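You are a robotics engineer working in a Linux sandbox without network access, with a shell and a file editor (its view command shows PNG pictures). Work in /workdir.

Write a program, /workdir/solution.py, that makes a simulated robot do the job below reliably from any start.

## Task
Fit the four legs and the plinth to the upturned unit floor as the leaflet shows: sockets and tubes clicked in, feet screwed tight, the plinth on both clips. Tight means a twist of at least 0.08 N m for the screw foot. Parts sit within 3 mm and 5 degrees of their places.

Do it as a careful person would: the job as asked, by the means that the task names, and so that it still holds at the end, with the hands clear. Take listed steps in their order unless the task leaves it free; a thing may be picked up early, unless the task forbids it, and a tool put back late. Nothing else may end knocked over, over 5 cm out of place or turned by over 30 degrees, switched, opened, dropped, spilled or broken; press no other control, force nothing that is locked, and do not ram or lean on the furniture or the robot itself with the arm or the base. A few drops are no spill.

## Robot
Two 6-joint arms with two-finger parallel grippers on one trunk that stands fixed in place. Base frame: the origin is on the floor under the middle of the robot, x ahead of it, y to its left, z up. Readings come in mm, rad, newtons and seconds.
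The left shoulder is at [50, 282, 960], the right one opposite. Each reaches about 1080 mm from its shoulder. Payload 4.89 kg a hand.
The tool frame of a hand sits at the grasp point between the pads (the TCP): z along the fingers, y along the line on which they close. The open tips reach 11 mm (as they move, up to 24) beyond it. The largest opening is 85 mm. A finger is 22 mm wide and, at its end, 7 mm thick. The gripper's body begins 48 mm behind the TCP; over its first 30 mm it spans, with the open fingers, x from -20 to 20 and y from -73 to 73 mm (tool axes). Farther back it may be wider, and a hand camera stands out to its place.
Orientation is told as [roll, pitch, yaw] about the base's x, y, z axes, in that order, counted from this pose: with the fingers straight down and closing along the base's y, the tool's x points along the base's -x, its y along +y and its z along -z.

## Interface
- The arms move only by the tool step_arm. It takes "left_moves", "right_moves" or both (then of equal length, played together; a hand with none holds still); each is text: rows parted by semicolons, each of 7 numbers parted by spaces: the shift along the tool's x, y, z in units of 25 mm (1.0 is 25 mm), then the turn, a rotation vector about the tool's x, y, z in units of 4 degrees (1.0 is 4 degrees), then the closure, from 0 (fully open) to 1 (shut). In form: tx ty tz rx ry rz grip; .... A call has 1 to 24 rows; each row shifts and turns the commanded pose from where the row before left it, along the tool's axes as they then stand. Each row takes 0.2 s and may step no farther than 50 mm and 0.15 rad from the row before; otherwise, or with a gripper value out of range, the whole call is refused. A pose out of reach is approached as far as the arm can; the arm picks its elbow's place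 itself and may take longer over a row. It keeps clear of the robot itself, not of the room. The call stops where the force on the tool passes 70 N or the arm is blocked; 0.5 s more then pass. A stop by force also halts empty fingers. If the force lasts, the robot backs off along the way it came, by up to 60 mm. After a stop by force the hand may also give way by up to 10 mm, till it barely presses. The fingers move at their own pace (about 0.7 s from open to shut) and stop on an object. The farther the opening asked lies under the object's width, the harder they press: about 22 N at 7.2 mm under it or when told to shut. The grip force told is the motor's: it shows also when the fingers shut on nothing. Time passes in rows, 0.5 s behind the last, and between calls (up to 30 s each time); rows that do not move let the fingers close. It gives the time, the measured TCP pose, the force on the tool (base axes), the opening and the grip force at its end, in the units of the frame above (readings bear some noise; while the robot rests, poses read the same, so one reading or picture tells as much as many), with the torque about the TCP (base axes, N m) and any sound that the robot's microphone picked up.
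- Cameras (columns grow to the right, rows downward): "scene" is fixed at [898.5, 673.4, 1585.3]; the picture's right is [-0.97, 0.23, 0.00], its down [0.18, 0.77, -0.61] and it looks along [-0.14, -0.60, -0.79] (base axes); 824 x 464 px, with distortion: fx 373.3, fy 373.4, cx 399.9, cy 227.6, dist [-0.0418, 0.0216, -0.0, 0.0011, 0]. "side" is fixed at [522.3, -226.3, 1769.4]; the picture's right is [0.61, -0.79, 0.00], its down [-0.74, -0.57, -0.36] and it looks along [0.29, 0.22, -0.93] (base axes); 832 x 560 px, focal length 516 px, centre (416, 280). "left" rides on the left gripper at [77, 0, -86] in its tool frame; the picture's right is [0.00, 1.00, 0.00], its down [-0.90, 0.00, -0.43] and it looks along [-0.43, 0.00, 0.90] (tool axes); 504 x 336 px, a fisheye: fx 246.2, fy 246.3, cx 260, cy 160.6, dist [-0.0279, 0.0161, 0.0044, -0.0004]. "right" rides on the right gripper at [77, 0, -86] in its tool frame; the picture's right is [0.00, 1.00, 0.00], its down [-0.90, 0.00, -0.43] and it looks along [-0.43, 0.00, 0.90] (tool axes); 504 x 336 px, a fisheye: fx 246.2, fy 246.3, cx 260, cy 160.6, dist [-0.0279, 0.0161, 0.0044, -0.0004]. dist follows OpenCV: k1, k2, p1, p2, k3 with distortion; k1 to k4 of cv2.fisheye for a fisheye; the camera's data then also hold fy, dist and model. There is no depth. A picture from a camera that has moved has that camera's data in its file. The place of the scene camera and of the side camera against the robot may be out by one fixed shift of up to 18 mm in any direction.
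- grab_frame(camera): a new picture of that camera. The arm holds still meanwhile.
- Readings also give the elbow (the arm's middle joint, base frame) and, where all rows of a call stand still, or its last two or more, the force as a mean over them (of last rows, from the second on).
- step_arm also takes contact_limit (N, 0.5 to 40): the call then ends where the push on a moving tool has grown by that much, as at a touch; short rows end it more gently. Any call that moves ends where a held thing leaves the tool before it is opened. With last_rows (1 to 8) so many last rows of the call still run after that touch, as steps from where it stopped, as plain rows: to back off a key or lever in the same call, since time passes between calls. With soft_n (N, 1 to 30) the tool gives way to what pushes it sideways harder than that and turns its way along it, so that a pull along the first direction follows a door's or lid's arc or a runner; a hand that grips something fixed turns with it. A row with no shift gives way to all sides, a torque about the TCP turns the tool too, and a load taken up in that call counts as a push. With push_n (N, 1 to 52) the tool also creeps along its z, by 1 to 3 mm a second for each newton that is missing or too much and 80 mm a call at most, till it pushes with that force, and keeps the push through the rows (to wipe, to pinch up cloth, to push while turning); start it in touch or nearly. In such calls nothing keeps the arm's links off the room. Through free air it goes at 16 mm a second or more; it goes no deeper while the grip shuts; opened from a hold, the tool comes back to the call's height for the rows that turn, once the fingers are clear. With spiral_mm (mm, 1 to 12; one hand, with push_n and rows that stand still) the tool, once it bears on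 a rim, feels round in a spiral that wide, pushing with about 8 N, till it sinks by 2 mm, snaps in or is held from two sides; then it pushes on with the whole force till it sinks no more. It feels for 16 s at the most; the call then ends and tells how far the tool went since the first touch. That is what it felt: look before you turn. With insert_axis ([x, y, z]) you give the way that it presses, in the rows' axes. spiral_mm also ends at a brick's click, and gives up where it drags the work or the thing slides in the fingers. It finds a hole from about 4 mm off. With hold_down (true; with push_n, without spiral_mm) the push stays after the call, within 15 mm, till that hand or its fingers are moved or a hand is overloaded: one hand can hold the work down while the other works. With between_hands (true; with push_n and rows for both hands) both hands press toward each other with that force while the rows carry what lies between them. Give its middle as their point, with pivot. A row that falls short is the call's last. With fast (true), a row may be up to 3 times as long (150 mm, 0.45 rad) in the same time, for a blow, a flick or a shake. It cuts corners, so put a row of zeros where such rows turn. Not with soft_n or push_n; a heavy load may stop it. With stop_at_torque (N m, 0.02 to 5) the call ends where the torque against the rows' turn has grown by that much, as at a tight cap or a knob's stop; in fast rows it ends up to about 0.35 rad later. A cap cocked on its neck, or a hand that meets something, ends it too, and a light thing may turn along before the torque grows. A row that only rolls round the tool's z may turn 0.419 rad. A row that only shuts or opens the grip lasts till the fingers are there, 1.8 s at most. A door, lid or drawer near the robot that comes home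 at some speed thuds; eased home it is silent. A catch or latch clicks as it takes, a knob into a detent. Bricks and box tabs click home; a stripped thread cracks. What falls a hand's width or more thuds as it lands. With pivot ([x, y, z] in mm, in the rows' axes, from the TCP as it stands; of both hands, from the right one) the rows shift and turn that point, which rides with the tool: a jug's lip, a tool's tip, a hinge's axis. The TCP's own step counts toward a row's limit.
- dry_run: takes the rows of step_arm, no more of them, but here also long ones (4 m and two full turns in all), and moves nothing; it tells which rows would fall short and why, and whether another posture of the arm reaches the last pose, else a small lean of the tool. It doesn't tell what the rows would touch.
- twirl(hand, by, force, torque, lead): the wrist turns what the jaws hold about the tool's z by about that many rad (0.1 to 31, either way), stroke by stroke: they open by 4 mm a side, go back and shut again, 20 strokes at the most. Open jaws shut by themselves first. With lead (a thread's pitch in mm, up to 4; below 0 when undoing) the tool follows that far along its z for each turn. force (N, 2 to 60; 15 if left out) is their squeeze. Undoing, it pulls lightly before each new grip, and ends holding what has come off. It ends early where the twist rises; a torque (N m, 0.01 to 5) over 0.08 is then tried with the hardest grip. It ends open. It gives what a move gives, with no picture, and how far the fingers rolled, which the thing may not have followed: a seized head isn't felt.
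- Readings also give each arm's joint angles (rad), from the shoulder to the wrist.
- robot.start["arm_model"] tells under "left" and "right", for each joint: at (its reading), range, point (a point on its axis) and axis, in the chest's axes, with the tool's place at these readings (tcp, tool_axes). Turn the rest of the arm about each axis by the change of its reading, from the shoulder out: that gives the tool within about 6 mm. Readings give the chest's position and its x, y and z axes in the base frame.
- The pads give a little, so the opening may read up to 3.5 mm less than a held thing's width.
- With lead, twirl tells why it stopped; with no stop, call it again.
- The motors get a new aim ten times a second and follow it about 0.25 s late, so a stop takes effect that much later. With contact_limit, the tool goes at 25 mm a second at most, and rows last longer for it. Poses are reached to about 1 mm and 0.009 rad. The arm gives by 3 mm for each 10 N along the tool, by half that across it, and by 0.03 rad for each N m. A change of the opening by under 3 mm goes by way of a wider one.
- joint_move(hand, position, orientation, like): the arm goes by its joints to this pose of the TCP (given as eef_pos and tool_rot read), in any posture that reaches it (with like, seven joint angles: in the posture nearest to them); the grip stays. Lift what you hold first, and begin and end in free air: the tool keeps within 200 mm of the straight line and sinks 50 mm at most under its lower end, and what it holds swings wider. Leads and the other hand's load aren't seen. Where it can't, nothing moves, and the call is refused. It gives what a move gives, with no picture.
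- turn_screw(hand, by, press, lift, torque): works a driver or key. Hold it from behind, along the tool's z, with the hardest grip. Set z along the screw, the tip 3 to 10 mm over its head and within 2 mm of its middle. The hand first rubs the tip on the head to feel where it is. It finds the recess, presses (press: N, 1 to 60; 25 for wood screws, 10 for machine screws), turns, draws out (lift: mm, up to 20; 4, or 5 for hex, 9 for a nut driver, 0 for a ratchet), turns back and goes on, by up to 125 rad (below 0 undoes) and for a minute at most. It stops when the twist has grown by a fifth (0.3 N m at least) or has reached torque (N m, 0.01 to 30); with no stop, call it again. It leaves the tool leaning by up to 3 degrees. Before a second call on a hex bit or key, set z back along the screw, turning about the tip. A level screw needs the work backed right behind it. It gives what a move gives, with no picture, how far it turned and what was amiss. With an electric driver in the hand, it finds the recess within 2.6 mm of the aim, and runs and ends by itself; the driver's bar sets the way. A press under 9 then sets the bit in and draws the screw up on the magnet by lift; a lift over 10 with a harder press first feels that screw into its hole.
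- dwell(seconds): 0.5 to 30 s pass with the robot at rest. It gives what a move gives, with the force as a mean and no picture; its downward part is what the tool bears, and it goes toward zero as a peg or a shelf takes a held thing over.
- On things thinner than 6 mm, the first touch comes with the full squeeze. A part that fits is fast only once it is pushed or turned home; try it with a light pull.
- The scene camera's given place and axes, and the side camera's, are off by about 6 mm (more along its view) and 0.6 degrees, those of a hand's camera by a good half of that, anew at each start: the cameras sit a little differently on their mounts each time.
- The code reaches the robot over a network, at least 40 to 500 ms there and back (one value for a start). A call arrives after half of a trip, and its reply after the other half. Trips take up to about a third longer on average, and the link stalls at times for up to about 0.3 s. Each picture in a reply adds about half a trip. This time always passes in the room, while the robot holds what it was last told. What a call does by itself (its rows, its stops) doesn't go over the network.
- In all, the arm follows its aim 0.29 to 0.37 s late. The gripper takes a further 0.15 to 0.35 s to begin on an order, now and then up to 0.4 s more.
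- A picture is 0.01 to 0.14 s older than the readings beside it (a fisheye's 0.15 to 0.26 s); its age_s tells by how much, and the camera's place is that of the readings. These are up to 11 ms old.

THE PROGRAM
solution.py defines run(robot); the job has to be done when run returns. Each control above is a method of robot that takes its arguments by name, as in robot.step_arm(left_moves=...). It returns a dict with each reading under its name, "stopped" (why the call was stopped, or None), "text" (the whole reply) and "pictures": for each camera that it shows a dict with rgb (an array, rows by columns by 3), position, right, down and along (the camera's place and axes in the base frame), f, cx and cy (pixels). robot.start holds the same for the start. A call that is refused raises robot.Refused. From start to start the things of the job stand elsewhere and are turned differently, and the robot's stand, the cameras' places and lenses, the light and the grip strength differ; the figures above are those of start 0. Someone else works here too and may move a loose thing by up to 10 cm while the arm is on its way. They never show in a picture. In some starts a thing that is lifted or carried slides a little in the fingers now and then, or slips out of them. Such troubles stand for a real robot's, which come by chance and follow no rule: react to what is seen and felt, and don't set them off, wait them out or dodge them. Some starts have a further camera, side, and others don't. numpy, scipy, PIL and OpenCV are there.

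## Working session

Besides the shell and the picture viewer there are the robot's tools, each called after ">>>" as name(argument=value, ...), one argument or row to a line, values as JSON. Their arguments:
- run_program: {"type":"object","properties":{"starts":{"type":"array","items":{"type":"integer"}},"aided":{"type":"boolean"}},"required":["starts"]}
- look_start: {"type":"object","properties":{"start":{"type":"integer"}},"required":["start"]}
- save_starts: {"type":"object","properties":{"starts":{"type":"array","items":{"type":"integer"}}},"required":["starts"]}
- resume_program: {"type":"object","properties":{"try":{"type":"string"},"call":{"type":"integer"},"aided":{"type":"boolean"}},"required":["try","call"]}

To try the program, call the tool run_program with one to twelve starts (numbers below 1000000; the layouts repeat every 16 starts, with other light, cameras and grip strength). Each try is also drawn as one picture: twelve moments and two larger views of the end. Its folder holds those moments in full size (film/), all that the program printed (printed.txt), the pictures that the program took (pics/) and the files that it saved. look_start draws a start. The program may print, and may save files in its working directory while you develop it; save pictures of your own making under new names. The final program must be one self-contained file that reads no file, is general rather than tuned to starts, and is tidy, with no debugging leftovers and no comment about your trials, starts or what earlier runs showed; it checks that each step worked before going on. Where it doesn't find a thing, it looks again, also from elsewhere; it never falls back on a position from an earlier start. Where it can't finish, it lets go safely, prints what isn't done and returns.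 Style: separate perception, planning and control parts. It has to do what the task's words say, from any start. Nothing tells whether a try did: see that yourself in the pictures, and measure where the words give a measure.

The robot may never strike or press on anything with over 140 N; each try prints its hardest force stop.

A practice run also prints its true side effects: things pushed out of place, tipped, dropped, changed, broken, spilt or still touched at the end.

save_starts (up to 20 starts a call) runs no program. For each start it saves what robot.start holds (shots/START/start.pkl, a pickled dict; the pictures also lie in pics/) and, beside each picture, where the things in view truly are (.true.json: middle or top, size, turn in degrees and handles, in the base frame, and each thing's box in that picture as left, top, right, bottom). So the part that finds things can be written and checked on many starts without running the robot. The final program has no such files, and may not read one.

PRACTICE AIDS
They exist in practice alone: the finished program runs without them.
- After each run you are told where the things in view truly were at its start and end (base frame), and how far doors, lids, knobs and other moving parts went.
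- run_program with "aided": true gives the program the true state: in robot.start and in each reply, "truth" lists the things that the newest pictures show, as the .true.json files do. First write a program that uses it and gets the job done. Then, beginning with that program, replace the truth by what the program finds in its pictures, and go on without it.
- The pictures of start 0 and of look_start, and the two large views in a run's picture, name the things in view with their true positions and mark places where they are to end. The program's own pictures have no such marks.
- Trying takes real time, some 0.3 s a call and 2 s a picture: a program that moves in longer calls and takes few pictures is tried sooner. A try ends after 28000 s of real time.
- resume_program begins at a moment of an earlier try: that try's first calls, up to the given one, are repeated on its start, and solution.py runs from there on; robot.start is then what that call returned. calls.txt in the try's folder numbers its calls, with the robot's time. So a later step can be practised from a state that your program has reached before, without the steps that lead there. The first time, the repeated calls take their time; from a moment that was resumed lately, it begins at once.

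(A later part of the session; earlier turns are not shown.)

```bash
cd /workdir; wc -l dev/src/*.py; cat dev/mk.sh; cat dev/src/00_head.py dev/src/10_things.py dev/src/20_arm.py
```

```text
    97 dev/src/00_head.py
   217 dev/src/10_things.py
   110 dev/src/20_arm.py
   678 dev/src/30_see.py
   506 dev/src/40_plan.py
   135 dev/src/50_control.py
   642 dev/src/60_job.py
  2385 total
cd /workdir; cat dev/src/*.py $@ > solution.py; python -m pyflakes solution.py 2>/dev/null; python -c "import ast;ast.parse(open('solution.py').read())"
"""Fit four legs and a plinth to an upturned unit floor with a two-armed robot.

The file has five parts: the things of the job, the arms, perception, planning and control.
Lengths are in mm, angles in rad, forces in N. A pose is a 4 x 4 matrix in the base frame.
"""
import copy
import itertools
from dataclasses import dataclass, field
from functools import cache, cached_property, partial

import cv2
import numpy as np
from scipy import ndimage
from scipy.spatial import ConvexHull, cKDTree
from scipy.spatial.transform import Rotation

DEG = np.pi / 180
X, Y, Z = np.eye(3)


class Failure(Exception):
    """A step did not work out; the message says which."""


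def frame(axes=np.eye(3), origin=(0, 0, 0)):
    """Pose, or stack of poses, from rotation matrices and positions."""
    axes, origin = np.asarray(axes, float), np.asarray(origin, float)
    pose = np.zeros(np.broadcast_shapes(axes.shape[:-2], origin.shape[:-1]) + (4, 4))
    pose[..., :3, :3], pose[..., :3, 3], pose[..., 3, 3] = axes, origin, 1
    return pose


def shift(*offset):
    return frame(origin=np.stack(np.broadcast_arrays(*offset), -1))


def raised(pose, height):
    return shift(0, 0, height) @ pose


def turn(axis, angle):
    vector = np.asarray(angle, float)[..., None] * axis
    return frame(Rotation.from_rotvec(vector.reshape(-1, 3)).as_matrix().reshape(vector.shape + (3,)))


def inverse(pose):
    return np.linalg.inv(pose)


def carry(pose, points):
    """Points (n x 3) of a frame, or of a stack of frames, told in the parent frame."""
    return points @ np.swapaxes(pose[..., :3, :3], -1, -2) + pose[..., None, :3, 3]


def length(vectors):
    return np.sqrt(np.einsum("...i,...i", vectors, vectors))


def unit(vectors):
    return vectors / (length(vectors)[..., None] + 1e-12)


def wrap(angle):
    return (angle + np.pi) % (2 * np.pi) - np.pi


def heading(pose):
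    """How far a level pose is turned about the vertical."""
    return np.arctan2(pose[..., 1, 0], pose[..., 0, 0])


def slant(pose):
    """Angle between a pose's z axis and the vertical."""
    return np.arccos(np.clip(pose[..., 2, 2], -1, 1))


def apart(first, second):
    return float(np.linalg.norm(first[:3, 3] - second[:3, 3]))


def rotation_between(first, second):
    """Rotation vector from one pose to another, in the axes of the first."""
    return Rotation.from_matrix(first[:3, :3].T @ second[:3, :3]).as_rotvec()


def ramp(value, zero, one):
    return np.clip((value - zero) / (one - zero), 0, 1)


def median(values, otherwise):
    """The median of those values that are numbers."""
    numbers = np.asarray(values)[np.isfinite(values)]
    return np.median(numbers) if len(numbers) else otherwise


def lattice(*axes):
    return np.stack(np.meshgrid(*axes, indexing="ij"), -1)


# ======================================================================================
# The things of the job
# ======================================================================================

@dataclass(frozen=True)
class Round:
    """A cylinder about the z axis, hollow if it has a bore."""
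    low: float
    high: float
    radius: float
    bore: float = 0.0

    def distance(self, points):
        radial = np.hypot(points[..., 0], points[..., 1])
        side = np.maximum(radial - self.radius, self.bore - radial if self.bore else -np.inf)
        end = np.maximum(self.low - points[..., 2], points[..., 2] - self.high)
        return np.hypot(np.maximum(side, 0), np.maximum(end, 0)) + np.minimum(np.maximum(side, end), 0)

    def entry(self, eye, rays):
        """Where eye + t * ray first meets the solid; infinite for a miss."""
        ends = np.array([[self.low - eye[2]], [self.high - eye[2]]]) / (rays[:, 2] + 1e-9)
        square = rays[:, 0] ** 2 + rays[:, 1] ** 2 + 1e-9
        middle = -(rays[:, :2] @ eye[:2]) / square
        miss = eye[:2] @ eye[:2] - middle ** 2 * square
        half = np.sqrt(np.maximum(self.radius ** 2 - miss, 0) / square)
        first, last = np.maximum(ends.min(0), middle - half), np.minimum(ends.max(0), middle + half)
        hollow = miss + square * ((ends - middle) ** 2).max(0) < self.bore ** 2
        return np.where((first < last) & (last > 0) & ~hollow, first, np.inf)

    def edges(self, eye, step):
        """Points and tangents of every line that can be part of the outline."""
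        lines = [circle(radius, level, step) for radius in (self.radius, self.bore) if radius
                 for level in (self.low, self.high)]
        reach = np.hypot(eye[0], eye[1])
        if reach > self.radius:
            for side in (-1, 1):
                angle = np.arctan2(eye[1], eye[0]) + side * np.arccos(self.radius / reach)
                foot = self.radius * np.array([np.cos(angle), np.sin(angle), 0])
                lines.append(segment(foot + self.low * Z, foot + self.high * Z, step))
        return lines


@dataclass(frozen=True)
class Box:
    low: tuple
    high: tuple

    def distance(self, points):
        beyond = np.maximum(self.low - points, points - self.high)
        return np.linalg.norm(np.maximum(beyond, 0), axis=-1) + np.minimum(beyond.max(-1), 0)

    def entry(self, eye, rays):
        ends = (np.array([self.low, self.high]) - eye)[:, None] / (rays + 1e-9)
        first, last = ends.min(0).max(-1), ends.max(0).min(-1)
        return np.where((first < last) & (last > 0), first, np.inf)

    def edges(self, eye, step):
        return [box_edges(self, step)]


@cache
def box_edges(box, step):
    corners = np.array(list(itertools.product(*zip(box.low, box.high))), float)
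    lines = [segment(a, b, step) for a, b in itertools.combinations(corners, 2) if np.sum(a != b) == 1]
    return tuple(np.vstack(column) for column in zip(*lines))


@cache
def circle(radius, level, step):
    angle = np.linspace(0, 2 * np.pi, max(12, int(2 * np.pi * radius / step)), endpoint=False)
    cos, sin = np.cos(angle), np.sin(angle)
    return np.stack([radius * cos, radius * sin, level + 0 * cos], -1), np.stack([-sin, cos, 0 * cos], -1)


def segment(start, end, step):
    count = max(1, int(np.linalg.norm(end - start) / step))
    share = (np.arange(count)[:, None] + 0.5) / count
    return start + share * (end - start), np.tile(unit(end - start), (count, 1))


@dataclass(frozen=True, eq=False)
class Shape:
    """A kind of thing. Its z axis points up once it is fitted, and tone names its colour."""
    name: str
    tone: str
    solids: tuple
    holes: tuple = ()
    marks: tuple = ()           # flat shapes of another tone on its faces

    def distance(self, points):
        return np.min([solid.distance(points) for solid in self.solids], axis=0)

    def entry(self, eye, rays):
        return np.min([solid.entry(eye, rays) for solid in self.solids], axis=0)

    @cached_property
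    def rim(self):
        """Points along all edges."""
        return np.vstack([points for solid in self.solids for points, _ in solid.edges(np.zeros(3), 5)])

    @cached_property
    def middle(self):
        return np.array([0, 0, (self.rim[:, 2].min() + self.rim[:, 2].max()) / 2])

    @cached_property
    def size(self):
        return float(np.linalg.norm(self.rim - self.middle, axis=1).max())


HOLE_RADIUS = 7.5
PANEL_THICKNESS = 19.5          # with the mat under it
LABEL_MIDDLE, LABEL_AREA = 81.0, 110 * 40.0
POCKET_LEVEL = 36.0

MOUTH = Shape("mouth", "deep", (Round(41.9, 42, 19),))
SOCKET = Shape("socket", "dark", (Round(0, 12, 7), Round(12, 16, 29), Round(16, 42, 23)), marks=(MOUTH,))
TUBE = Shape("tube", "dark", (Round(0, 104, 18.5), Round(104, 125, 15)))
TUBE_END = Shape("tube end", "white", (Round(0, 0.1, 18.5),))       # lit by the panel, it is pale against a socket
FOOT = Shape("foot", "dark", (Round(0, 36, 21), Round(36, 42, 28)))
CLIP = Shape("clip", "orange", (Round(0, 14, 23, 19), Box((-7.5, 22, 0.5), (7.5, 35, 8)),
                                Box((-10.3, 34.3, 2), (10.3, 36.7, 24)), Box((-6.5, 34.3, 23), (6.5, 36.7, 30))))
PANEL = Shape("panel", "white", (Box((-150, -135, -18), (150, 135, 0)),),
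              holes=((-95, 72), (95, 72), (-95, -72), (95, -72)))
PLINTH = Shape("plinth", "green", (Box((-150, -8, 0), (150, 8, 140)),))
HOLDER = Shape("holder", "white", (Box((-75, -75, -18), (75, 75, 0)),),
               holes=((-45, 45), (45, 45), (-45, -45), (45, -45)))

STOCK = {SOCKET: 4, TUBE: 4, CLIP: 2, FOOT: 4, PLINTH: 1}
SEAT_LEVEL = {SOCKET: -12.0, TUBE: 5.0, CLIP: 30.0, FOOT: 108.0}     # over the panel's top
FRONT_LEGS = (0, 1)             # the holes on the label's side
PLACES = [(shape, leg) for shape in SEAT_LEVEL for leg in (FRONT_LEGS if shape is CLIP else range(4))]
ENTRY = {SOCKET: 12.0, TUBE: 25.0, CLIP: 100.0, FOOT: 22.0}          # over its seat, a part first meets the leg
THREAD, PITCH = 12.0, 4.0       # how far a foot screws down, and by how much in a turn
PLINTH_SEAT = shift(0, 117, 0)


@dataclass(eq=False)
class Thing:
    shape: Shape
    pose: np.ndarray
    views: list = field(default_factory=list)       # pictures that show it where it now is
    merit: float = 1.0                              # how well it suits them

    @property
    def middle(self):
        return carry(self.pose, self.shape.middle[None])[0]

    @property
    def top(self):
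        return carry(self.pose, self.shape.rim)[:, 2].max()

    def distance(self, points):
        return self.shape.distance((points - self.pose[:3, 3]) @ self.pose[:3, :3])

    def entry(self, eye, rays):
        return self.shape.entry((eye - self.pose[:3, 3]) @ self.pose[:3, :3], rays @ self.pose[:3, :3])


def inside(border, points):
    """How far points lie inside a convex border, given as lines (a, b, c)."""
    return -(points[..., :2] @ border[:, :2].T + border[:, 2]).max(-1)


class World:
    """What is known of the bench: the panel, what is fitted to it and what lies around."""

    def __init__(self, panel):
        self.panel = panel
        self.first_place = panel.pose.copy()
        self.table = panel.pose[2, 3] - PANEL_THICKNESS
        self.loose = []             # parts still to be fitted
        self.fitted = {}            # (shape, leg) -> part; the plinth's leg is None
        self.holder = None
        self.boards = []
        self.table_outline = None
        self.work_area = None       # the outline round the parts as they were laid out
        self.tried = []             # tool poses that a second try had better avoid

    def seat(self, shape, leg):
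        """Where a part belongs, in the panel's frame."""
        return PLINTH_SEAT if shape is PLINTH else shift(*PANEL.holes[leg], SEAT_LEVEL[shape])

    def fit(self, shape, leg, pose):
        self.fitted[shape, leg] = Thing(shape, self.panel.pose @ pose)

    def leg_under(self, part):
        """The leg on which an upright part stands, or None."""
        offsets = length(carry(inverse(self.panel.pose), part.middle[None])[:, :2] - PANEL.holes)
        return int(offsets.argmin()) if offsets.min() < 6 and slant(part.pose) < 10 * DEG else None

    def finished(self, panel_pose):
        """The bench as it will be with all legs on and the panel at this pose."""
        world = copy.copy(self)
        world.panel, world.loose, world.fitted = Thing(PANEL, panel_pose), self.stock(PLINTH), {}
        for shape, leg in PLACES:
            world.fit(shape, leg, world.seat(shape, leg))
        return world

    def stock(self, shape):
        return [part for part in self.loose if part.shape is shape]

    def seated(self, shape, leg):
        """Where a part belongs, in the base frame."""
        return self.panel.pose @ self.seat(shape, leg)

    def leg(self, leg):
        return [part for (_, where), part in self.fitted.items() if where == leg]

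    def move_panel(self, moved):
        for thing in (self.panel, *self.fitted.values()):
            thing.pose = moved @ thing.pose

    def things(self, without=()):
        everything = [self.panel, self.holder, *self.boards, *self.loose, *self.fitted.values()]
        return [thing for thing in everything if thing is not None and thing not in without]


# ======================================================================================
# The arms
# ======================================================================================

FULL_OPENING = 85.0
TOOL_DOWN = frame(np.diag([-1.0, 1.0, -1.0]))
CAMERA_ON_TOOL = frame(np.array([[0, -0.903, -0.4296], [1, 0, 0], [0, -0.4296, 0.903]]), (77, 0, -86))
HAND = Shape("hand", "dark", (Box((-14, -24, -48), (14, 24, 24)), Box((-22, -72, -95), (22, 72, -35)),
                              Box((-62, -32, -135), (104, 32, -78)), Round(-250, -90, 45)))


def tool_pose(position, yaw=0.0, lean=0.0):
    """Fingers down, leaned about their closing line by lean and turned about the vertical by yaw."""
    return frame(origin=position) @ turn(Z, yaw) @ turn(Y, -np.asarray(lean)) @ TOOL_DOWN


def finger_tip(opening):
    """How far the finger tips reach beyond the TCP."""
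    return np.sqrt(57.0 ** 2 - (opening / 2 - 6) ** 2) - 33


def hand_spheres(opening, closes_to=None):
    """The gripper as rows of (x, y, z, radius) in the tool frame, with the tips' way as it closes."""
    half, tip = opening / 2, finger_tip(opening)
    longest = finger_tip(opening if closes_to is None else closes_to)
    elbow = 54 + 11 * opening / FULL_OPENING
    finger = [(x, half + 3.5, z, 3.5) for x in (-8.3, 0, 8.3) for z in (longest - 2.8, tip - 11, tip - 21, tip - 31)]
    finger += [(x, y, z, 10) for x in (-8, 8) for y, z in
               ((half + 11, tip - 44), (half + 21, tip - 53), ((half + 21 + elbow) / 2, -55), (elbow, -70),
                (elbow, -85), (0, -58), (18, -58), (36, -58))]
    finger += [(0, 30, -82, 22), (82, 8, -102, 21)]
    body = [(0, 0, -82, 22), (52, 0, -115, 18), (-42, 0, -102, 20), (0, 0, -125, 42), (0, 0, -160, 42),
            (0, 0, -200, 42)]
    return np.array(finger + [(x, -y, z, radius) for x, y, z, radius in finger if y] + body, float)


class Arm:
    """Kinematics of one arm.

    A posture is (azimuth, out, up, pitch, splay, roll): the direction of the arm's plane, the
    place of the first wrist joint in that plane, and the three wrist angles.
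    """
    UPPER, FORE, OFFSET, WRIST, TOOL = 425.0, 392.0, 134.0, 100.0, 242.0
    REACH, ROLL = 814.0, 3.0

    def __init__(self, name, start):
        self.name, self.side = name, 1 if name == "left" else -1
        joint = np.array(start["arm_model"][name]["point"][0])
        self.base = start["chest position"] + joint @ np.array(start["chest axes"])
        self.parking = tool_pose((450, 520 * self.side, 1090))
        self.partner = []           # the other arm, as it stands while this one works

    def posture(self, pose):
        along = pose[..., :3, 2]
        wrist = pose[..., :3, 3] - self.TOOL * along - self.base
        radius = np.maximum(np.hypot(wrist[..., 0], wrist[..., 1]), self.OFFSET + 1)
        azimuth = np.arctan2(wrist[..., 1], wrist[..., 0]) + self.side * np.arcsin(self.OFFSET / radius)
        ahead = along[..., 0] * np.cos(azimuth) + along[..., 1] * np.sin(azimuth)
        aside = along[..., 1] * np.cos(azimuth) - along[..., 0] * np.sin(azimuth)
        pitch, splay = np.arctan2(ahead, -along[..., 2]), np.arcsin(np.clip(aside, -1, 1))
        rest = inverse(self._wrist_axes(azimuth, pitch, splay)) @ pose
        out = np.sqrt(radius ** 2 - self.OFFSET ** 2) - self.WRIST * np.cos(pitch)
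        up = wrist[..., 2] - self.WRIST * np.sin(pitch)
        return np.stack([azimuth, out, up, pitch, splay, heading(rest)], -1)

    @staticmethod
    def _wrist_axes(azimuth, pitch, splay):
        return turn(Z, azimuth) @ turn(Y, -pitch) @ turn(X, splay) @ TOOL_DOWN

    def pose(self, posture):
        azimuth, out, up, pitch, splay, roll = np.moveaxis(posture, -1, 0)
        wrist = shift(out + self.WRIST * np.cos(pitch), -self.side * self.OFFSET, up + self.WRIST * np.sin(pitch))
        centre = self.base + (turn(Z, azimuth) @ wrist)[..., :3, 3]
        return frame(origin=centre) @ self._wrist_axes(azimuth, pitch, splay) @ turn(Z, roll) @ shift(0, 0, self.TOOL)

    def slack(self, pose):
        """Reach to spare at these poses; below zero where the arm cannot take them."""
        _, out, up, pitch, splay, roll = np.moveaxis(self.posture(pose), -1, 0)
        allowed = (abs(roll) < self.ROLL) & (abs(splay) < 62 * DEG) & (pitch > -55 * DEG) & (pitch < 75 * DEG)
        return np.where(allowed & (out > 150), self.REACH - np.hypot(out, up), -1000.0)

    def pulled_in(self, pose, slack=4.0):
        """The same pose, drawn toward the shoulder as far as it takes to reach it."""
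        posture = self.posture(pose)
        longest = np.sqrt(np.maximum((self.REACH - slack) ** 2 - posture[..., 2] ** 2, 0))
        posture[..., 1] = np.minimum(posture[..., 1], longest)
        return self.pose(posture)

    def bulk(self, pose):
        """The hand and the arm behind it as things to keep clear of."""
        centres, _ = self.spheres(pose[None], np.zeros((0, 4)))
        link = Shape("arm", "dark", (Round(-50, 50, 50),))
        return [Thing(HAND, pose)] + [Thing(link, shift(*centre)) for centre in centres[0]]

    def spheres(self, poses, hand):
        """Centres (n x m x 3) and radii (m) of spheres round the hand, the wrist and the forearm."""
        azimuth, out, up, pitch, _, _ = self.posture(poses).T
        span = np.minimum(np.hypot(out, up), self.UPPER + self.FORE - 0.1)
        rise = np.arctan2(up, out) + np.arccos((self.UPPER ** 2 + span ** 2 - self.FORE ** 2) / (2 * self.UPPER * span))
        joint = np.stack([out, 0 * out, up], -1)
        elbow = self.UPPER * np.stack([np.cos(rise), 0 * rise, np.sin(rise)], -1)
        inward, link = -self.side * Y, np.stack([np.cos(pitch), 0 * pitch, np.sin(pitch)], -1)
        centres = [joint + share * (elbow - joint) for share in np.arange(0, 0.9, 0.1)]
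        centres += [joint + across * inward for across in (-15, 45, 90)]
        centres += [joint + self.OFFSET * inward + reach * link for reach in (-20, 15, 55, 100)]
        links = self.base + np.stack(centres, 1) @ np.swapaxes(turn(Z, azimuth)[:, :3, :3], 1, 2)
        radii = np.concatenate([hand[:, 3], np.full(len(centres), 47.0)])
        return np.concatenate([carry(poses, hand[:, :3]), links], 1), radii
```

```bash
cd /workdir; cat dev/src/30_see.py
```

```text
# ======================================================================================
# Perception
# ======================================================================================

BENCH = ((120, 1220), (-700, 700))       # the x and y range within the arms' reach


class Camera:
    """What is learnt about a hand camera: how it really sits on its mount and what white looks like."""

    def __init__(self):
        self.correction = np.eye(4)
        self.white = np.full(3, 200.0)


class View:
    """One picture from a hand camera."""
    WIDEST = 62 * DEG

    def __init__(self, picture, camera, opening, screens=()):
        self.camera, self.rgb = camera, np.asarray(picture["rgb"])
        axes = np.column_stack([picture[name] for name in ("right", "down", "along")])
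        self.nominal = frame(Rotation.from_matrix(axes).as_matrix(), picture["position"])
        self.focal = np.array([picture["f"], picture.get("fy", picture["f"])])
        self.centre = np.array([picture["cx"], picture["cy"]])
        self.lens = np.append(np.asarray(picture["dist"])[::-1], 1.0)
        self.free = self._clear_of_hand(opening)
        for screen in screens:
            self._hide(carry(inverse(self.pose) @ screen.pose, screen.shape.rim), self.free)
        self.tones = {}

    @property
    def pose(self):
        return self.nominal @ self.camera.correction

    @property
    def eye(self):
        return self.pose[:3, 3]

    def _pixels(self, local):
        across = np.hypot(local[..., 0], local[..., 1]) + 1e-9
        angle = np.minimum(np.arctan2(across, local[..., 2]), 1.4)
        bent = angle * np.polyval(self.lens, angle ** 2)
        return self.centre + self.focal * local[..., :2] * (bent / across)[..., None]

    def project(self, points):
        pose = self.pose
        return self._pixels((points - pose[:3, 3]) @ pose[:3, :3])

    def rays(self, pixels):
        flat = (pixels - self.centre) / self.focal
        bent = angle = length(flat)[..., None]
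        for _ in range(6):
            angle = bent / np.polyval(self.lens, angle ** 2)
        return np.concatenate([unit(flat) * np.sin(angle), np.cos(angle)], -1) @ self.pose[:3, :3].T

    def on_level(self, pixels, level):
        rays = self.rays(pixels)
        return self.eye + rays * ((level - self.eye[2]) / np.minimum(rays[..., 2:], -1e-3))

    def _clear_of_hand(self, opening):
        free = np.zeros(self.rgb.shape[:2], np.uint8)
        cv2.circle(free, tuple(self.centre.astype(int)), int(self.focal[0] * self.WIDEST), 1, -1)
        free[:2], free[-2:], free[:, :2], free[:, -2:] = 0, 0, 0, 0
        half, tip = opening / 2, finger_tip(opening)
        blocks = [Box((-21, -46, -85), (21, 46, -54))]
        for side in (-1, 1):
            for depth, inner, outer, back, front in ((13, half - 2, half + 9, tip - 40, tip + 2),
                                                     (15, half - 2, half + 17, tip - 52, tip - 34),
                                                     (15, half + 5, half + 32, -62, tip - 46),
                                                     (20, 0.6 * half, half + 10, -62, tip - 52),
                                                     (20, 0.4 * half, 76, -85, -58),
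                                                     (20, half - 4, half + 24, -62, tip - 44)):
                blocks.append(Box((-depth, side * inner, back), (depth, side * outer, front)))
        for block in blocks:
            self._hide(carry(inverse(CAMERA_ON_TOOL), box_edges(block, 4)[0]), free)
        return free

    def _hide(self, local, free):
        pixels = self._pixels(local[local[:, 2] > 0])
        if len(pixels):
            cv2.fillConvexPoly(free, cv2.convexHull(np.round(pixels).astype(np.int32)), 0)

    def tone(self, name):
        """A map that is high where the picture has the named colour, and NaN where the hand is."""
        if name not in self.tones:
            colours = cv2.GaussianBlur(self.rgb.astype(np.float32), (0, 0), 0.6) / self.camera.white
            self.tones[name] = np.where(self.free, TONES[name](*np.moveaxis(colours, -1, 0)), np.nan).astype(np.float32)
        return self.tones[name]

    def read(self, name, pixels):
        flat = pixels.reshape(-1, 2).astype(np.float32)
        grid = np.pad(flat, ((0, 512 - len(flat) % 512), (0, 0))).reshape(-1, 512, 2)
        values = cv2.remap(self.tone(name), grid, None, cv2.INTER_LINEAR, borderValue=np.nan)
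        return values.ravel()[:len(flat)].reshape(pixels.shape[:-1])

    def sample(self, name, points, screens=()):
        """The tone at points; NaN where they are out of sight or behind one of the screens."""
        values = self.read(name, self.project(points))
        for screen in screens:
            seen = np.isfinite(values)
            values[seen] = np.where(screen.entry(self.eye, points[seen] - self.eye) < 0.99, np.nan, values[seen])
        return values


TONES = {
    "r": lambda r, g, b: r,
    "g": lambda r, g, b: g,
    "b": lambda r, g, b: b,
    "white": lambda r, g, b: ((g + b) / 2) ** 1.5,
    "dark edge": lambda r, g, b: -r ** 1.5,
    "deep": lambda r, g, b: ramp(r + g + b, 1.0, 0.2),
    "deep edge": lambda r, g, b: -np.minimum(r + g + b, 1.3) / 2,
    "black": lambda r, g, b: ramp(r, 0.46, 0.32),
    "dark": lambda r, g, b: np.maximum(ramp(r, 0.30, 0.20), ramp(r, 0.72, 0.62) * ramp(abs(r - b), 0.13, 0.07)),
    "orange": lambda r, g, b: ramp((r - g) / (r + g + 0.1), 0.15, 0.26),
    "green": lambda r, g, b: ramp((g - np.maximum(r, b)) / (g + 0.1), 0.0, 0.12),
    "orange edge": lambda r, g, b: r - 1.35 * g,
    "green edge": lambda r, g, b: 2 * (g - r),
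    "yellow": lambda r, g, b: 1.0 * ((g > 2.6 * b) & (g > 0.66 * r) & (g > 0.3)),
    "wood": lambda r, g, b: ramp((r - b) / (r + b + 0.1), 0.08, 0.16),
}


# ---- fitting a known shape to the edges in pictures

def outline(thing, eye, step):
    """Points on a thing's outline as seen from eye, and the outward direction at each."""
    shape, local = thing.shape, carry(inverse(thing.pose), eye[None])[0]
    lines = [edge for solid in shape.solids for edge in solid.edges(local, step)]
    points, tangents = (np.vstack(column) for column in zip(*lines))
    normals = unit(np.cross(points - local, tangents))
    ahead, behind = (np.isfinite(shape.entry(local, points + side * normals - local)) for side in (0.2, -0.2))
    points, normals = points[ahead != behind], np.where(ahead[:, None], -normals, normals)[ahead != behind]
    if shape.holes:
        points, normals = points[points[:, 2] == 0], normals[points[:, 2] == 0]
    for hole in shape.holes:
        ring, tangents = circle(HOLE_RADIUS, 0, step / 4)
        near = ring @ (local - (*hole, 0)) > 0
        points = np.vstack([points, ring[near] + (*hole, 0)])
        normals = np.vstack([normals, unit(np.cross(tangents, ring + (*hole, 0) - local))[near]])
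    return carry(thing.pose, points), normals @ thing.pose[:3, :3].T


@dataclass
class Edges:
    """Outline points, and how far outward of each (in pixels; NaN if nowhere) the picture has the edge."""
    points: np.ndarray
    normals: np.ndarray
    scale: np.ndarray
    offset: np.ndarray


def find_edges(view, thing, others, span, tone):
    """Searches span mm to either side of the thing's outline for a fall in tone."""
    eye = view.eye
    distance = length(thing.middle - eye)
    points, normals = outline(thing, eye, round(max(1, distance / 100, thing.shape.size / 22)))
    outside = points + 2.5 * normals - eye
    clear = np.ones(len(points), bool)
    for other in others:
        bearing = length(unit(other.middle - eye) - unit(thing.middle - eye))
        if bearing < 1.3 * (thing.shape.size / distance + other.shape.size / length(other.middle - eye)):
            blends = other.shape.tone == thing.shape.tone != "white"
            clear &= other.entry(eye, outside) >= (np.inf if blends else 0.995)
    points, normals = points[clear], normals[clear]
    pixels = view.project(points)
    across = view.project(points + normals) - pixels
    along = unit(view.project(points + np.cross(normals, unit(points - eye))) - pixels)
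    across -= along * np.sum(across * along, -1, keepdims=True)
    scale = length(across)
    widest = max(2.0, span * view.focal[0] / distance)
    steps = np.arange(-np.ceil(widest) - 1, np.ceil(widest) + 1.1, 0.5)
    profile = view.read(tone, pixels[:, None] + steps[:, None] * unit(across)[:, None])
    fall, steps = profile[:, :-2] - profile[:, 2:], steps[1:-1]
    seen = np.isfinite(fall[:, abs(steps) <= 2]).all(1)
    fall = np.nan_to_num(fall[seen])
    peaks = (fall[:, 1:-1] >= fall[:, :-2]) & (fall[:, 1:-1] > fall[:, 2:]) & (fall[:, 1:-1] > 0.03)
    merit = peaks * np.sqrt(abs(fall[:, 1:-1])) * np.exp(-(steps[1:-1] / widest) ** 2)
    best, rows = merit.argmax(1) + 1, np.arange(len(fall))
    before, at, after = fall[rows, best - 1], fall[rows, best], fall[rows, best + 1]
    offset = steps[best] + 0.25 * (after - before) / np.maximum(2 * at - before - after, 1e-6)
    return Edges(points[seen], normals[seen], scale[seen], np.where(peaks.any(1), offset, np.nan))


def motion_slopes(edges, pivot):
    """Pixels that each edge moves per mm and per rad of a motion in the pivot frame's axes."""
    normals = edges.normals @ pivot[:3, :3]
    arms = (edges.points - pivot[:3, 3]) @ pivot[:3, :3]
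    return edges.scale[:, None] * np.hstack([normals, np.cross(arms, normals)])


def motion(twist):
    return frame(Rotation.from_rotvec(twist[3:]).as_matrix(), twist[:3])


def solve_edges(slopes, offsets, spread, so_far):
    """Robust least squares for a step, held near the first guess by the spread of each unknown."""
    found = np.isfinite(offsets)
    slopes, offsets = slopes[found] * spread, offsets[found]
    step, prior = np.zeros(len(spread)), so_far / np.maximum(spread, 1e-9)
    for _ in range(6 if len(offsets) else 0):
        errors = offsets - slopes @ step
        weights = 1 / (1 + (errors / max(0.3, 1.5 * np.median(abs(errors)))) ** 2) ** 2
        step = np.linalg.solve(slopes.T * weights @ slopes + np.eye(len(spread)), slopes.T * weights @ offsets - prior)
    return step * spread


def edge_tone(shape, span):
    """A wide search goes by the thing's colour, a narrow one by a map that keeps edges in their place."""
    return shape.tone + " edge" if span < 5 and shape.tone != "white" else shape.tone


def fit(things, views, others, spread, spans=(10, 6, 3, 2), pivot=None):
    """Moves things as one body onto their edges in the views; spread says how freely in the pivot frame.

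    Returns the motion and the share of the outline in view that then lies on an edge.
    """
    pivot, spread = shift(*things[0].middle) if pivot is None else pivot, np.array(spread, float)
    twist, moved, agreement = np.zeros(6), np.eye(4), 0.0
    for span in spans:
        placed = [Thing(shape, moved @ thing.pose) for thing in things for shape in (thing.shape, *thing.shape.marks)]
        edges = [find_edges(view, thing, others + [t for t in placed if t is not thing], span,
                            edge_tone(thing.shape, span)) for view in views for thing in placed]
        slopes = np.vstack([motion_slopes(each, pivot) for each in edges])
        offsets = np.concatenate([each.offset for each in edges])
        step = solve_edges(slopes, offsets, spread, twist)
        twist += step
        moved = pivot @ motion(twist) @ inverse(pivot)
        allowed = np.concatenate([np.maximum(1.0, each.scale) for each in edges])
        agreement = np.sum(abs(offsets - slopes @ step) < allowed) / max(len(offsets), 25)
    return moved, agreement


# ---- the panel and the cameras' own errors

def yellow_patches(view):
    """Convex outlines of the yellow patches that lie wholly in view."""
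    inner = cv2.erode(view.free, np.ones((3, 3)))
    yellow = cv2.dilate(np.uint8(view.tone("yellow") > 0), np.ones((3, 3)))
    contours, _ = cv2.findContours(yellow, cv2.RETR_EXTERNAL, cv2.CHAIN_APPROX_NONE)
    return [cv2.convexHull(c)[:, 0].astype(float) for c in contours
            if cv2.contourArea(c) > 120 and inner[c[:, 0, 1], c[:, 0, 0]].all()]


def nearest_point(eyes, rays):
    across = np.eye(3) - rays[:, :, None] * rays[:, None]
    return np.linalg.lstsq(across.sum(0), np.einsum("nij,nj->i", across, eyes), rcond=None)[0]


def find_panel(views):
    """The panel, roughly, from its yellow label; None if no two views agree on one."""
    patches = [(view, hull) for view in views for hull in yellow_patches(view)]
    eyes = np.array([view.eye for view, _ in patches])
    rays = np.array([view.rays(np.array(cv2.minAreaRect(hull.astype(np.float32))[0])) for view, hull in patches])
    best, most = None, 1
    for pair in map(list, itertools.combinations(range(len(patches)), 2)):
        if rays[pair[0]] @ rays[pair[1]] > np.cos(12 * DEG):
            continue
        point = nearest_point(eyes[pair], rays[pair])
        boxes = {}
        for index in np.flatnonzero(length(np.cross(point - eyes, rays)) < 14):
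            view, hull = patches[index]
            box = cv2.minAreaRect(view.on_level(hull, point[2])[:, :2].astype(np.float32))
            if 0.6 < box[1][0] * box[1][1] / LABEL_AREA < 1.3 and 2 < max(box[1]) / min(box[1]) < 4:
                boxes[index] = (box[2] + 90 * (box[1][1] > box[1][0])) * DEG
        if len(boxes) > most:
            best, most = boxes, len(boxes)
    if best is None:
        return None
    label = nearest_point(eyes[list(best)], rays[list(best)])
    yaw = np.angle(np.exp(2j * np.array(list(best.values()))).sum()) / 2
    poses = frame(origin=label) @ turn(Z, [yaw, yaw + np.pi]) @ shift(0, -LABEL_MIDDLE, 0)
    fits = [fit([Thing(PANEL, pose)], views, [], (30, 30, 30, 0, 0, 0.2), (20, 14, 10, 6, 4)) for pose in poses]
    side = int(fits[1][1] > fits[0][1])
    return Thing(PANEL, fits[side][0] @ poses[side])


def balance_white(views, panel):
    face = carry(panel.pose, lattice(np.linspace(-60, 60, 5), np.linspace(-100, 20, 5), [0]).reshape(-1, 3))
    for camera in {view.camera for view in views}:
        own = [view for view in views if view.camera is camera]
        camera.white = camera.white * [median([view.sample(channel, face) for view in own], 1) for channel in "rgb"]
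        for view in own:
            view.tones.clear()


def calibrate(views, panel):
    """Fits the panel's place and both cameras' mounts to the panel's edges; returns the share that agrees."""
    cameras = list({view.camera: None for view in views})
    spread = np.concatenate([[30, 30, 30, 0, 0, 0.2]] + [[3, 3, 6, 0.006, 0.006, 0.006]] * len(cameras))
    twist, first = np.zeros(len(spread)), panel.pose
    for camera in cameras:
        camera.correction = np.eye(4)
    for span in (12, 10, 6, 4, 3, 3, 3):
        slopes, offsets = [], []
        for view in views:
            edges = find_edges(view, panel, [], span, "white")
            block = np.zeros((len(edges.offset), 1 + len(cameras), 6))
            block[:, 0] = motion_slopes(edges, panel.pose)
< truncated lines 303-400 >
...vstack(points)


def find_boards(views, world):
    """Printed boards that stand on the bench, such as the leaflet, as boxes to keep clear of."""
    points = textured_points(views)
    points = points[(points[:, 2] > world.table + 40) & (points[:, 2] < world.table + 360)]
    for thing in world.things():
        points = points[thing.distance(points) > 15]
    boards, random = [], np.random.default_rng(0)
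    while len(points) > 40:
        tree = cKDTree(points)
        seeds = points[random.integers(len(points), size=600)]
        pairs = points[np.take_along_axis(tree.query(seeds, 40)[1], random.integers(10, 40, size=(600, 2)), 1)]
        normals = unit(np.cross(pairs[:, 0] - seeds, pairs[:, 1] - seeds))
        offsets = points - seeds[:, None]
        near = (abs(np.sum(offsets * normals[:, None], -1)) < 5) & (length(offsets) < 300)
        sheet = near[np.argmax(near.sum(1) * (abs(normals[:, 2]) < 0.8) * (length(normals) > 0.5))]
        if sheet.sum() < 40:
            break
        for _ in range(3):
            middle = points[sheet].mean(0)
            normal = np.linalg.svd(points[sheet] - middle, full_matrices=False)[2][2]
            sheet = (abs((points - middle) @ normal) < 6) & (cKDTree(points[sheet]).query(points)[0] < 60)
        normal *= np.sign(normal[2])
        level = unit(np.cross(Z, normal))
        pose = frame(np.column_stack([level, np.cross(normal, level), normal]), middle)
        low, high = np.percentile(carry(inverse(pose), points[sheet]), (1, 99), axis=0)
        foot = (world.table - middle[2]) / max(pose[2, 1], 0.3)
        box = Box((low[0] - 35, foot, -150), (high[0] + 35, high[1] + 35, 3))
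        boards.append(Thing(Shape("board", "white", (box,)), pose))
        points = points[(boards[-1].distance(points) > 20) & ~sheet]
    return boards


# How each part can come to rest: (tilt from upright, turns about its own axis).
RESTS = {
    SOCKET: ((0, (0,)), (27, (0,)), (103, (0,)), (180, (0,))),
    TUBE: ((0, (0,)), (90, (0,))),
    FOOT: ((0, (0,)), (79, (0,)), (180, (0,))),
    CLIP: ((0, (0,)), (165, (90,)), (90, (-35, 35, 145, 215))),
}
STANDING = 45 * DEG             # a part tilted farther has fallen over
VOXEL = 5.0


@cache
def resting_poses(shape):
    """Ways for a part to rest on level ground, its middle over the origin: (pose, tilt, stencil)."""
    ways = []
    for tilt, rolls in RESTS[shape]:
        headings = np.arange(0, 360, 24) if tilt % 180 or shape is CLIP else [0]
        for yaw, roll in itertools.product(headings, rolls):
            pose = turn(Z, yaw * DEG) @ turn(Y, tilt * DEG) @ turn(Z, roll * DEG) @ shift(*-shape.middle)
            pose[2, 3] -= carry(pose, shape.rim)[:, 2].min()
            ways.append((pose, tilt * DEG, stencil(Thing(shape, pose))))
    return ways


def stencil(thing):
    """Some voxels inside a thing and some close around it."""
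    high = np.minimum(abs(carry(thing.pose, thing.shape.rim)).max(0) / VOXEL + 3, (16, 16, 30)).astype(int)
    cells = lattice(np.arange(-high[0], high[0] + 1), np.arange(-high[1], high[1] + 1), np.arange(high[2]))
    depth = thing.distance((cells + 0.5 * Z) * VOXEL)
    sheltered = np.flip(np.maximum.accumulate(np.flip(depth < 0, 2), 2), 2)
    random = np.random.default_rng(0)
    groups = cells[depth < (0 if thing.shape is CLIP else -2)], cells[(depth > 5) & (depth < 12) & ~sheltered]
    return [random.permutation(group)[:70] for group in groups]


def propose(shapes, views, world, window, screens, fallen):
    """Guesses (score, thing, tilt) where the views agree on a part's colour, best first."""
    points = bench_grid(world.table + VOXEL * (np.arange(36) + 0.5), VOXEL, np.array(window) + (-80, 80))
    tone, volume = shapes[0].tone, np.zeros(points.shape[:-1], np.float32)
    seeds = consensus(views, tone, points[:, :, [2, 6]], screens).max(-1) > 0.7
    seeds &= inside(world.table_outline, points[:, :, 0]) > -40
    for known in (*world.loose, *world.fitted.values()):
        seeds &= known.distance(points[:, :, 4]) > 4
    inner = (slice(16, -16),) * 2
    seeds = ndimage.binary_opening(seeds, np.ones((2, 2)) if tone == "dark" else np.ones((1, 1)))
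    near = ndimage.binary_dilation(seeds, iterations=4)
    volume[near] = consensus(views, tone, points[near], screens)
    spots = np.argwhere(ndimage.binary_dilation(seeds, iterations=3)[inner]) + 16
    starts, strides = np.ravel_multi_index((*spots.T, 0), volume.shape), np.array(volume.strides) // 4
    low_points = points[tuple(spots.T)][:, 2]
    over_board = np.max([board.distance(low_points) < 5 for board in (world.panel, world.holder) if board], 0)
    guesses = []
    for shape in shapes:
        for pose, tilt, voxels in resting_poses(shape):
            if tilt > STANDING and not fallen:
                continue
            body, margin = (cells @ strides for cells in voxels)
            for level in (0, 1, 4) if shape is SOCKET and tilt == 0 else (0, 4):
                cells = (starts + level)[:, None]
                score = volume.ravel()[cells + body].mean(1) - 0.7 * volume.ravel()[cells + margin].mean(1)
                score = np.where(over_board | (level < 4), score, 0)
                while len(score) and score.max() > 0.42:
                    spot = spots[score.argmax()]
                    place = shift(*points[spot[0], spot[1], 0, :2], world.table + level * VOXEL) @ pose
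                    guesses.append((score.max(), Thing(shape, place), tilt))
                    score[length(spots - spot) < 7] = 0
    return sorted(guesses, key=lambda guess: -guess[0])


def likeness(part, views, others):
    """How well the colours within a part's outline suit it, from 0 to 1."""
    core = carry(part.pose, part.shape.rim[::3] * (0.8, 0.8, 0.8) + 0.2 * part.shape.middle)
    if part.shape is CLIP:
        core = carry(part.pose, np.vstack([circle(21, 7, 8)[0], [[0, 30, 5], [0, 35.5, 14]]]))
    screens = [other for other in others if other.shape.tone != part.shape.tone]
    values = np.array([view.sample(part.shape.tone, core, screens) for view in views])
    fill = np.nansum(values) / max(np.isfinite(values).sum(), 1)
    facing = [view for view in views if unit(view.eye - part.middle) @ part.pose[:3, 2] > 0.6]
    if part.shape in (SOCKET, FOOT) and facing:
        top = median([view.sample("r", carry(part.pose, circle(9, 42, 5)[0])) for view in facing], None)
        fill *= 0.5 if top is not None and (top > 0.28) != (part.shape is FOOT) else 1
    return fill


def settle(part, views, others, spans=(9, 5, 3, 2)):
    """Fits a loose part to the views; returns how well it suits them, from 0 to 1."""
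    upright = abs(part.pose[2, 2]) > 0.999
    spread = (10, 10, 3, 0.03, 0.03, 0.4) if upright else (10, 10, 3, 0.3, 0.3, 0.3)
    moved, agreement = fit([part], views, others, spread, spans)
    part.pose = moved @ part.pose
    return agreement * likeness(part, views, others)


def is_supported(part, world):
    """Whether a part's lowest point is on the table, on a board or down a hole of one."""
    lowest = carry(part.pose, part.shape.rim)[:, 2].min() - world.table
    levels = (1, 6, 19) if part.shape is SOCKET else (1, 19)
    return min(abs(lowest - level) for level in levels) < 4.5


def find_parts(shapes, views, world, window, fallen=False):
    """Parts of these shapes (all of one tone) within the window that the world does not yet know."""
    screens = world.stock(PLINTH) + world.boards
    guesses, found = propose(shapes, views, world, window, screens, fallen), []
    while guesses:
        centre = guesses[0][1].middle
        rivals = {}
        for score, part, tilt in guesses:
            if length((part.middle - centre)[:2]) < 22 and score > guesses[0][0] - 0.2:
                rivals.setdefault((part.shape, tilt), []).append(part)
        others, chosen = world.things() + found, best_views(views, guesses[0][1], 7)
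        others = [other for other in others if other.distance(centre[None])[0] < 200]
        trials = [trial for group in rivals.values() for trial in group[:3]]
        rough = np.array([settle(part, chosen[:5], others, (9, 6, 4)) for part in trials])
        trials = [trials[index] for index in np.argsort(-rough)[:4] if rough[index] > max(rough.max() - 0.2, 0.25)]
        for part in trials:
            merit = settle(part, chosen, others, (6, 3, 2)) - 0.08 * (slant(part.pose) > STANDING)
            part.views, part.merit = chosen, merit * is_supported(part, world)
        part = max(trials, key=lambda part: part.merit, default=None)
        if part and part.merit > 0.4 and all(other.distance(part.middle[None])[0] > 2 for other in others):
            found.append(part)
            guesses = [guess for guess in guesses if part.distance(guess[1].middle[None])[0] > 14]
        guesses = [guess for guess in guesses if length((guess[1].middle - centre)[:2]) >= 22]
    return sorted(found, key=lambda part: -part.merit)


# ---- second looks

def around(place, reach):
    return tuple((middle - reach, middle + reach) for middle in place[:2])


def share_in_view(thing, view, others):
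    screens = [other for other in others if not other.shape.holes]
    return np.isfinite(view.sample("r", carry(thing.pose, thing.shape.rim[::5]), screens)).mean()


def follow_part(part, view, world):
    """Refines a loose part's place with a new view; False if the view doesn't have it there.

    Where its edges are lost against a dark ground, it is enough that its colour fills its outline.
    """
    others = world.things([part])
    if share_in_view(part, view, others) < 0.3:
        return True
    moved, agreement = fit([part], [view], others, (6, 6, 0, 0, 0, 0.2), (7, 4, 3, 2))
    now = Thing(part.shape, moved @ part.pose)
    if length(now.middle - part.middle) > 8 or likeness(now, [view], others) < 0.5:
        return False
    if agreement < 0.4:
        return agreement > 0.15 and likeness(part, [view], others) > 0.75
    if length(now.middle - part.middle) > 3:
        part.pose, part.views = now.pose, []
    part.views = [view] + part.views[:7]
    tilt = 0.1 if slant(part.pose) > 5 * DEG and len(part.views) > 1 else 0
    part.pose = fit([part], part.views, others, (3, 3, 1, tilt, tilt, 0.1), (3, 2))[0] @ part.pose
    return True


def gone_parts(view, world, place, reach):
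    """The loose parts near a place that this view ought to show but doesn't."""
    near = [part for part in world.loose if length((part.middle - place)[:2]) < reach]
    return [part for part in near if share_in_view(part, view, world.things([part])) > 0.7
            and likeness(part, [view], world.things([part])) < 0.3]


def follow_panel(views, world, screens=()):
    """Corrects the place of the panel and of what is on it; False if the views don't have it near there.

    A single view is less exact than the several that it was found from, so it only tells of a clear shift.
    """
    others = world.things([world.panel]) + list(screens)
    moved, agreement = fit([world.panel], views, others, (4, 4, 0, 0, 0, 0.02), (8, 5, 3, 2))
    holes = carry(world.panel.pose, np.pad(PANEL.holes, ((0, 0), (0, 1))))
    if agreement > 0.5 and length(carry(moved, holes) - holes).max() > (2.5 if len(views) < 3 else 0.7):
        world.move_panel(moved)
    return agreement > 0.5


def seek_panel(views, world):
    """Finds the panel again after it has been shifted and turned a little; False if that fails."""
    pose = world.panel.pose
    points = bench_grid(pose[2, 3], 5, around(pose[:3, 3], 340))[:, :, 0]
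    bright = np.float32(consensus(views, "white", points) > 0.6)
    cells = 5 * lattice(np.arange(-43, 44), np.arange(-43, 44), [0])[:, :, 0]
    guesses = []
    for yaw in heading(pose) + np.arange(-45, 46, 3) * DEG:
        gap = Thing(PANEL, turn(Z, yaw)).distance(cells - 9 * Z)
        score = cv2.matchTemplate(bright, np.float32((gap < 0) - 2.0 * (gap > 0) * (gap < 15)), cv2.TM_CCORR)
        spot = np.add(np.unravel_index(score.argmax(), score.shape), 43)
        guesses.append((score.max(), shift(*points[tuple(spot)]) @ turn(Z, yaw)))
    world.move_panel(max(guesses, key=lambda guess: guess[0])[1] @ inverse(pose))
    if follow_panel(views, world) and follow_panel(views, world):
        return True
    world.move_panel(pose @ inverse(world.panel.pose))
    return False


def find_on_leg(shape, leg, views, world):
    """A part of this shape as the views show it on the leg, at or a little above its seat; None if they don't."""
    seat = world.seated(shape, leg)
    others = world.things([world.fitted.get((shape, leg))])
    part = Thing(shape, raised(seat, 5 * (shape is FOOT)), views)
    if shape is CLIP:
        part.pose, agreement = find_tongue(part, views, others)
    else:
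        moved, agreement = fit([part], views, others, (1.5, 1.5, 4, 0.01, 0.01, 0), (9, 6, 4, 3))
        part.pose = moved @ part.pose
    part.merit = agreement * likeness(part, views, others)
    return part if part.merit > 0.35 else None


def follow_held(part, tool, view, others):
    """A held part's pose, corrected where the view shows that it has clearly slid between the pads."""
    seen, others = (Thing(TUBE_END, part.pose), [part]) if part.shape is TUBE else (part, others)
    moved, agreement = fit([seen], [view], others, (0.8, 0.1, 0.8, 0.001, 0.015, 0.001), (9, 6, 4, 3, 2), tool)
    ends = carry(part.pose, np.outer((0, 2), part.shape.middle))
    slide = length((carry(moved, ends) - ends) * (1, 1, 0.5)).max()
    return moved @ part.pose if agreement > 0.4 and slide > 3 else part.pose


def follow_plinth(plinth, views, others, pivot=None):
    """The pose of the plinth near the legs once it is fitted to the views; None if they don't have it there."""
    spread = (5, 5, 5, 0.02, 0.02, 0.03) if pivot is None else (5, 0.3, 5, 0.002, 0.05, 0.002)
    moved, agreement = fit([plinth], views, others, spread, (12, 8, 4, 3, 2), pivot)
    return moved @ plinth.pose if agreement > 0.4 else None


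def find_tongue(clip, views, others):
    """The pose of a clip on its leg, whichever way it faces, and the share of its outline that agrees."""
    poses = clip.pose @ turn(Z, np.arange(0, 360, 6) * DEG)
    tongue = lattice((-8, 0, 8), (35.5,), (6, 14, 22)).reshape(-1, 3)
    turned = Thing(CLIP, poses[consensus(views, "orange", carry(poses, tongue), others).mean(1).argmax()])
    moved, agreement = fit([turned], views, others, (0.5, 0.5, 1, 0, 0, 0.2), (6, 4, 3, 2))
    return moved @ turned.pose, agreement


def clip_is_askew(leg, views, world):
    """Whether the views show that a clip's arm, whose tongue the plinth hides, does not point outward."""
    seat = world.seated(CLIP, leg)
    screens = world.things([world.fitted[CLIP, leg]]) + [Thing(Shape("collar", "orange", CLIP.solids[:1]), seat)]
    arm = carry(seat, lattice((-5, 0, 5), (27, 30, 33), (2, 5)).reshape(-1, 3))
    values = np.array([view.sample("orange", arm, screens) for view in views])
    return np.isfinite(values).sum() >= 10 and np.nanmean(values) < 0.25
```

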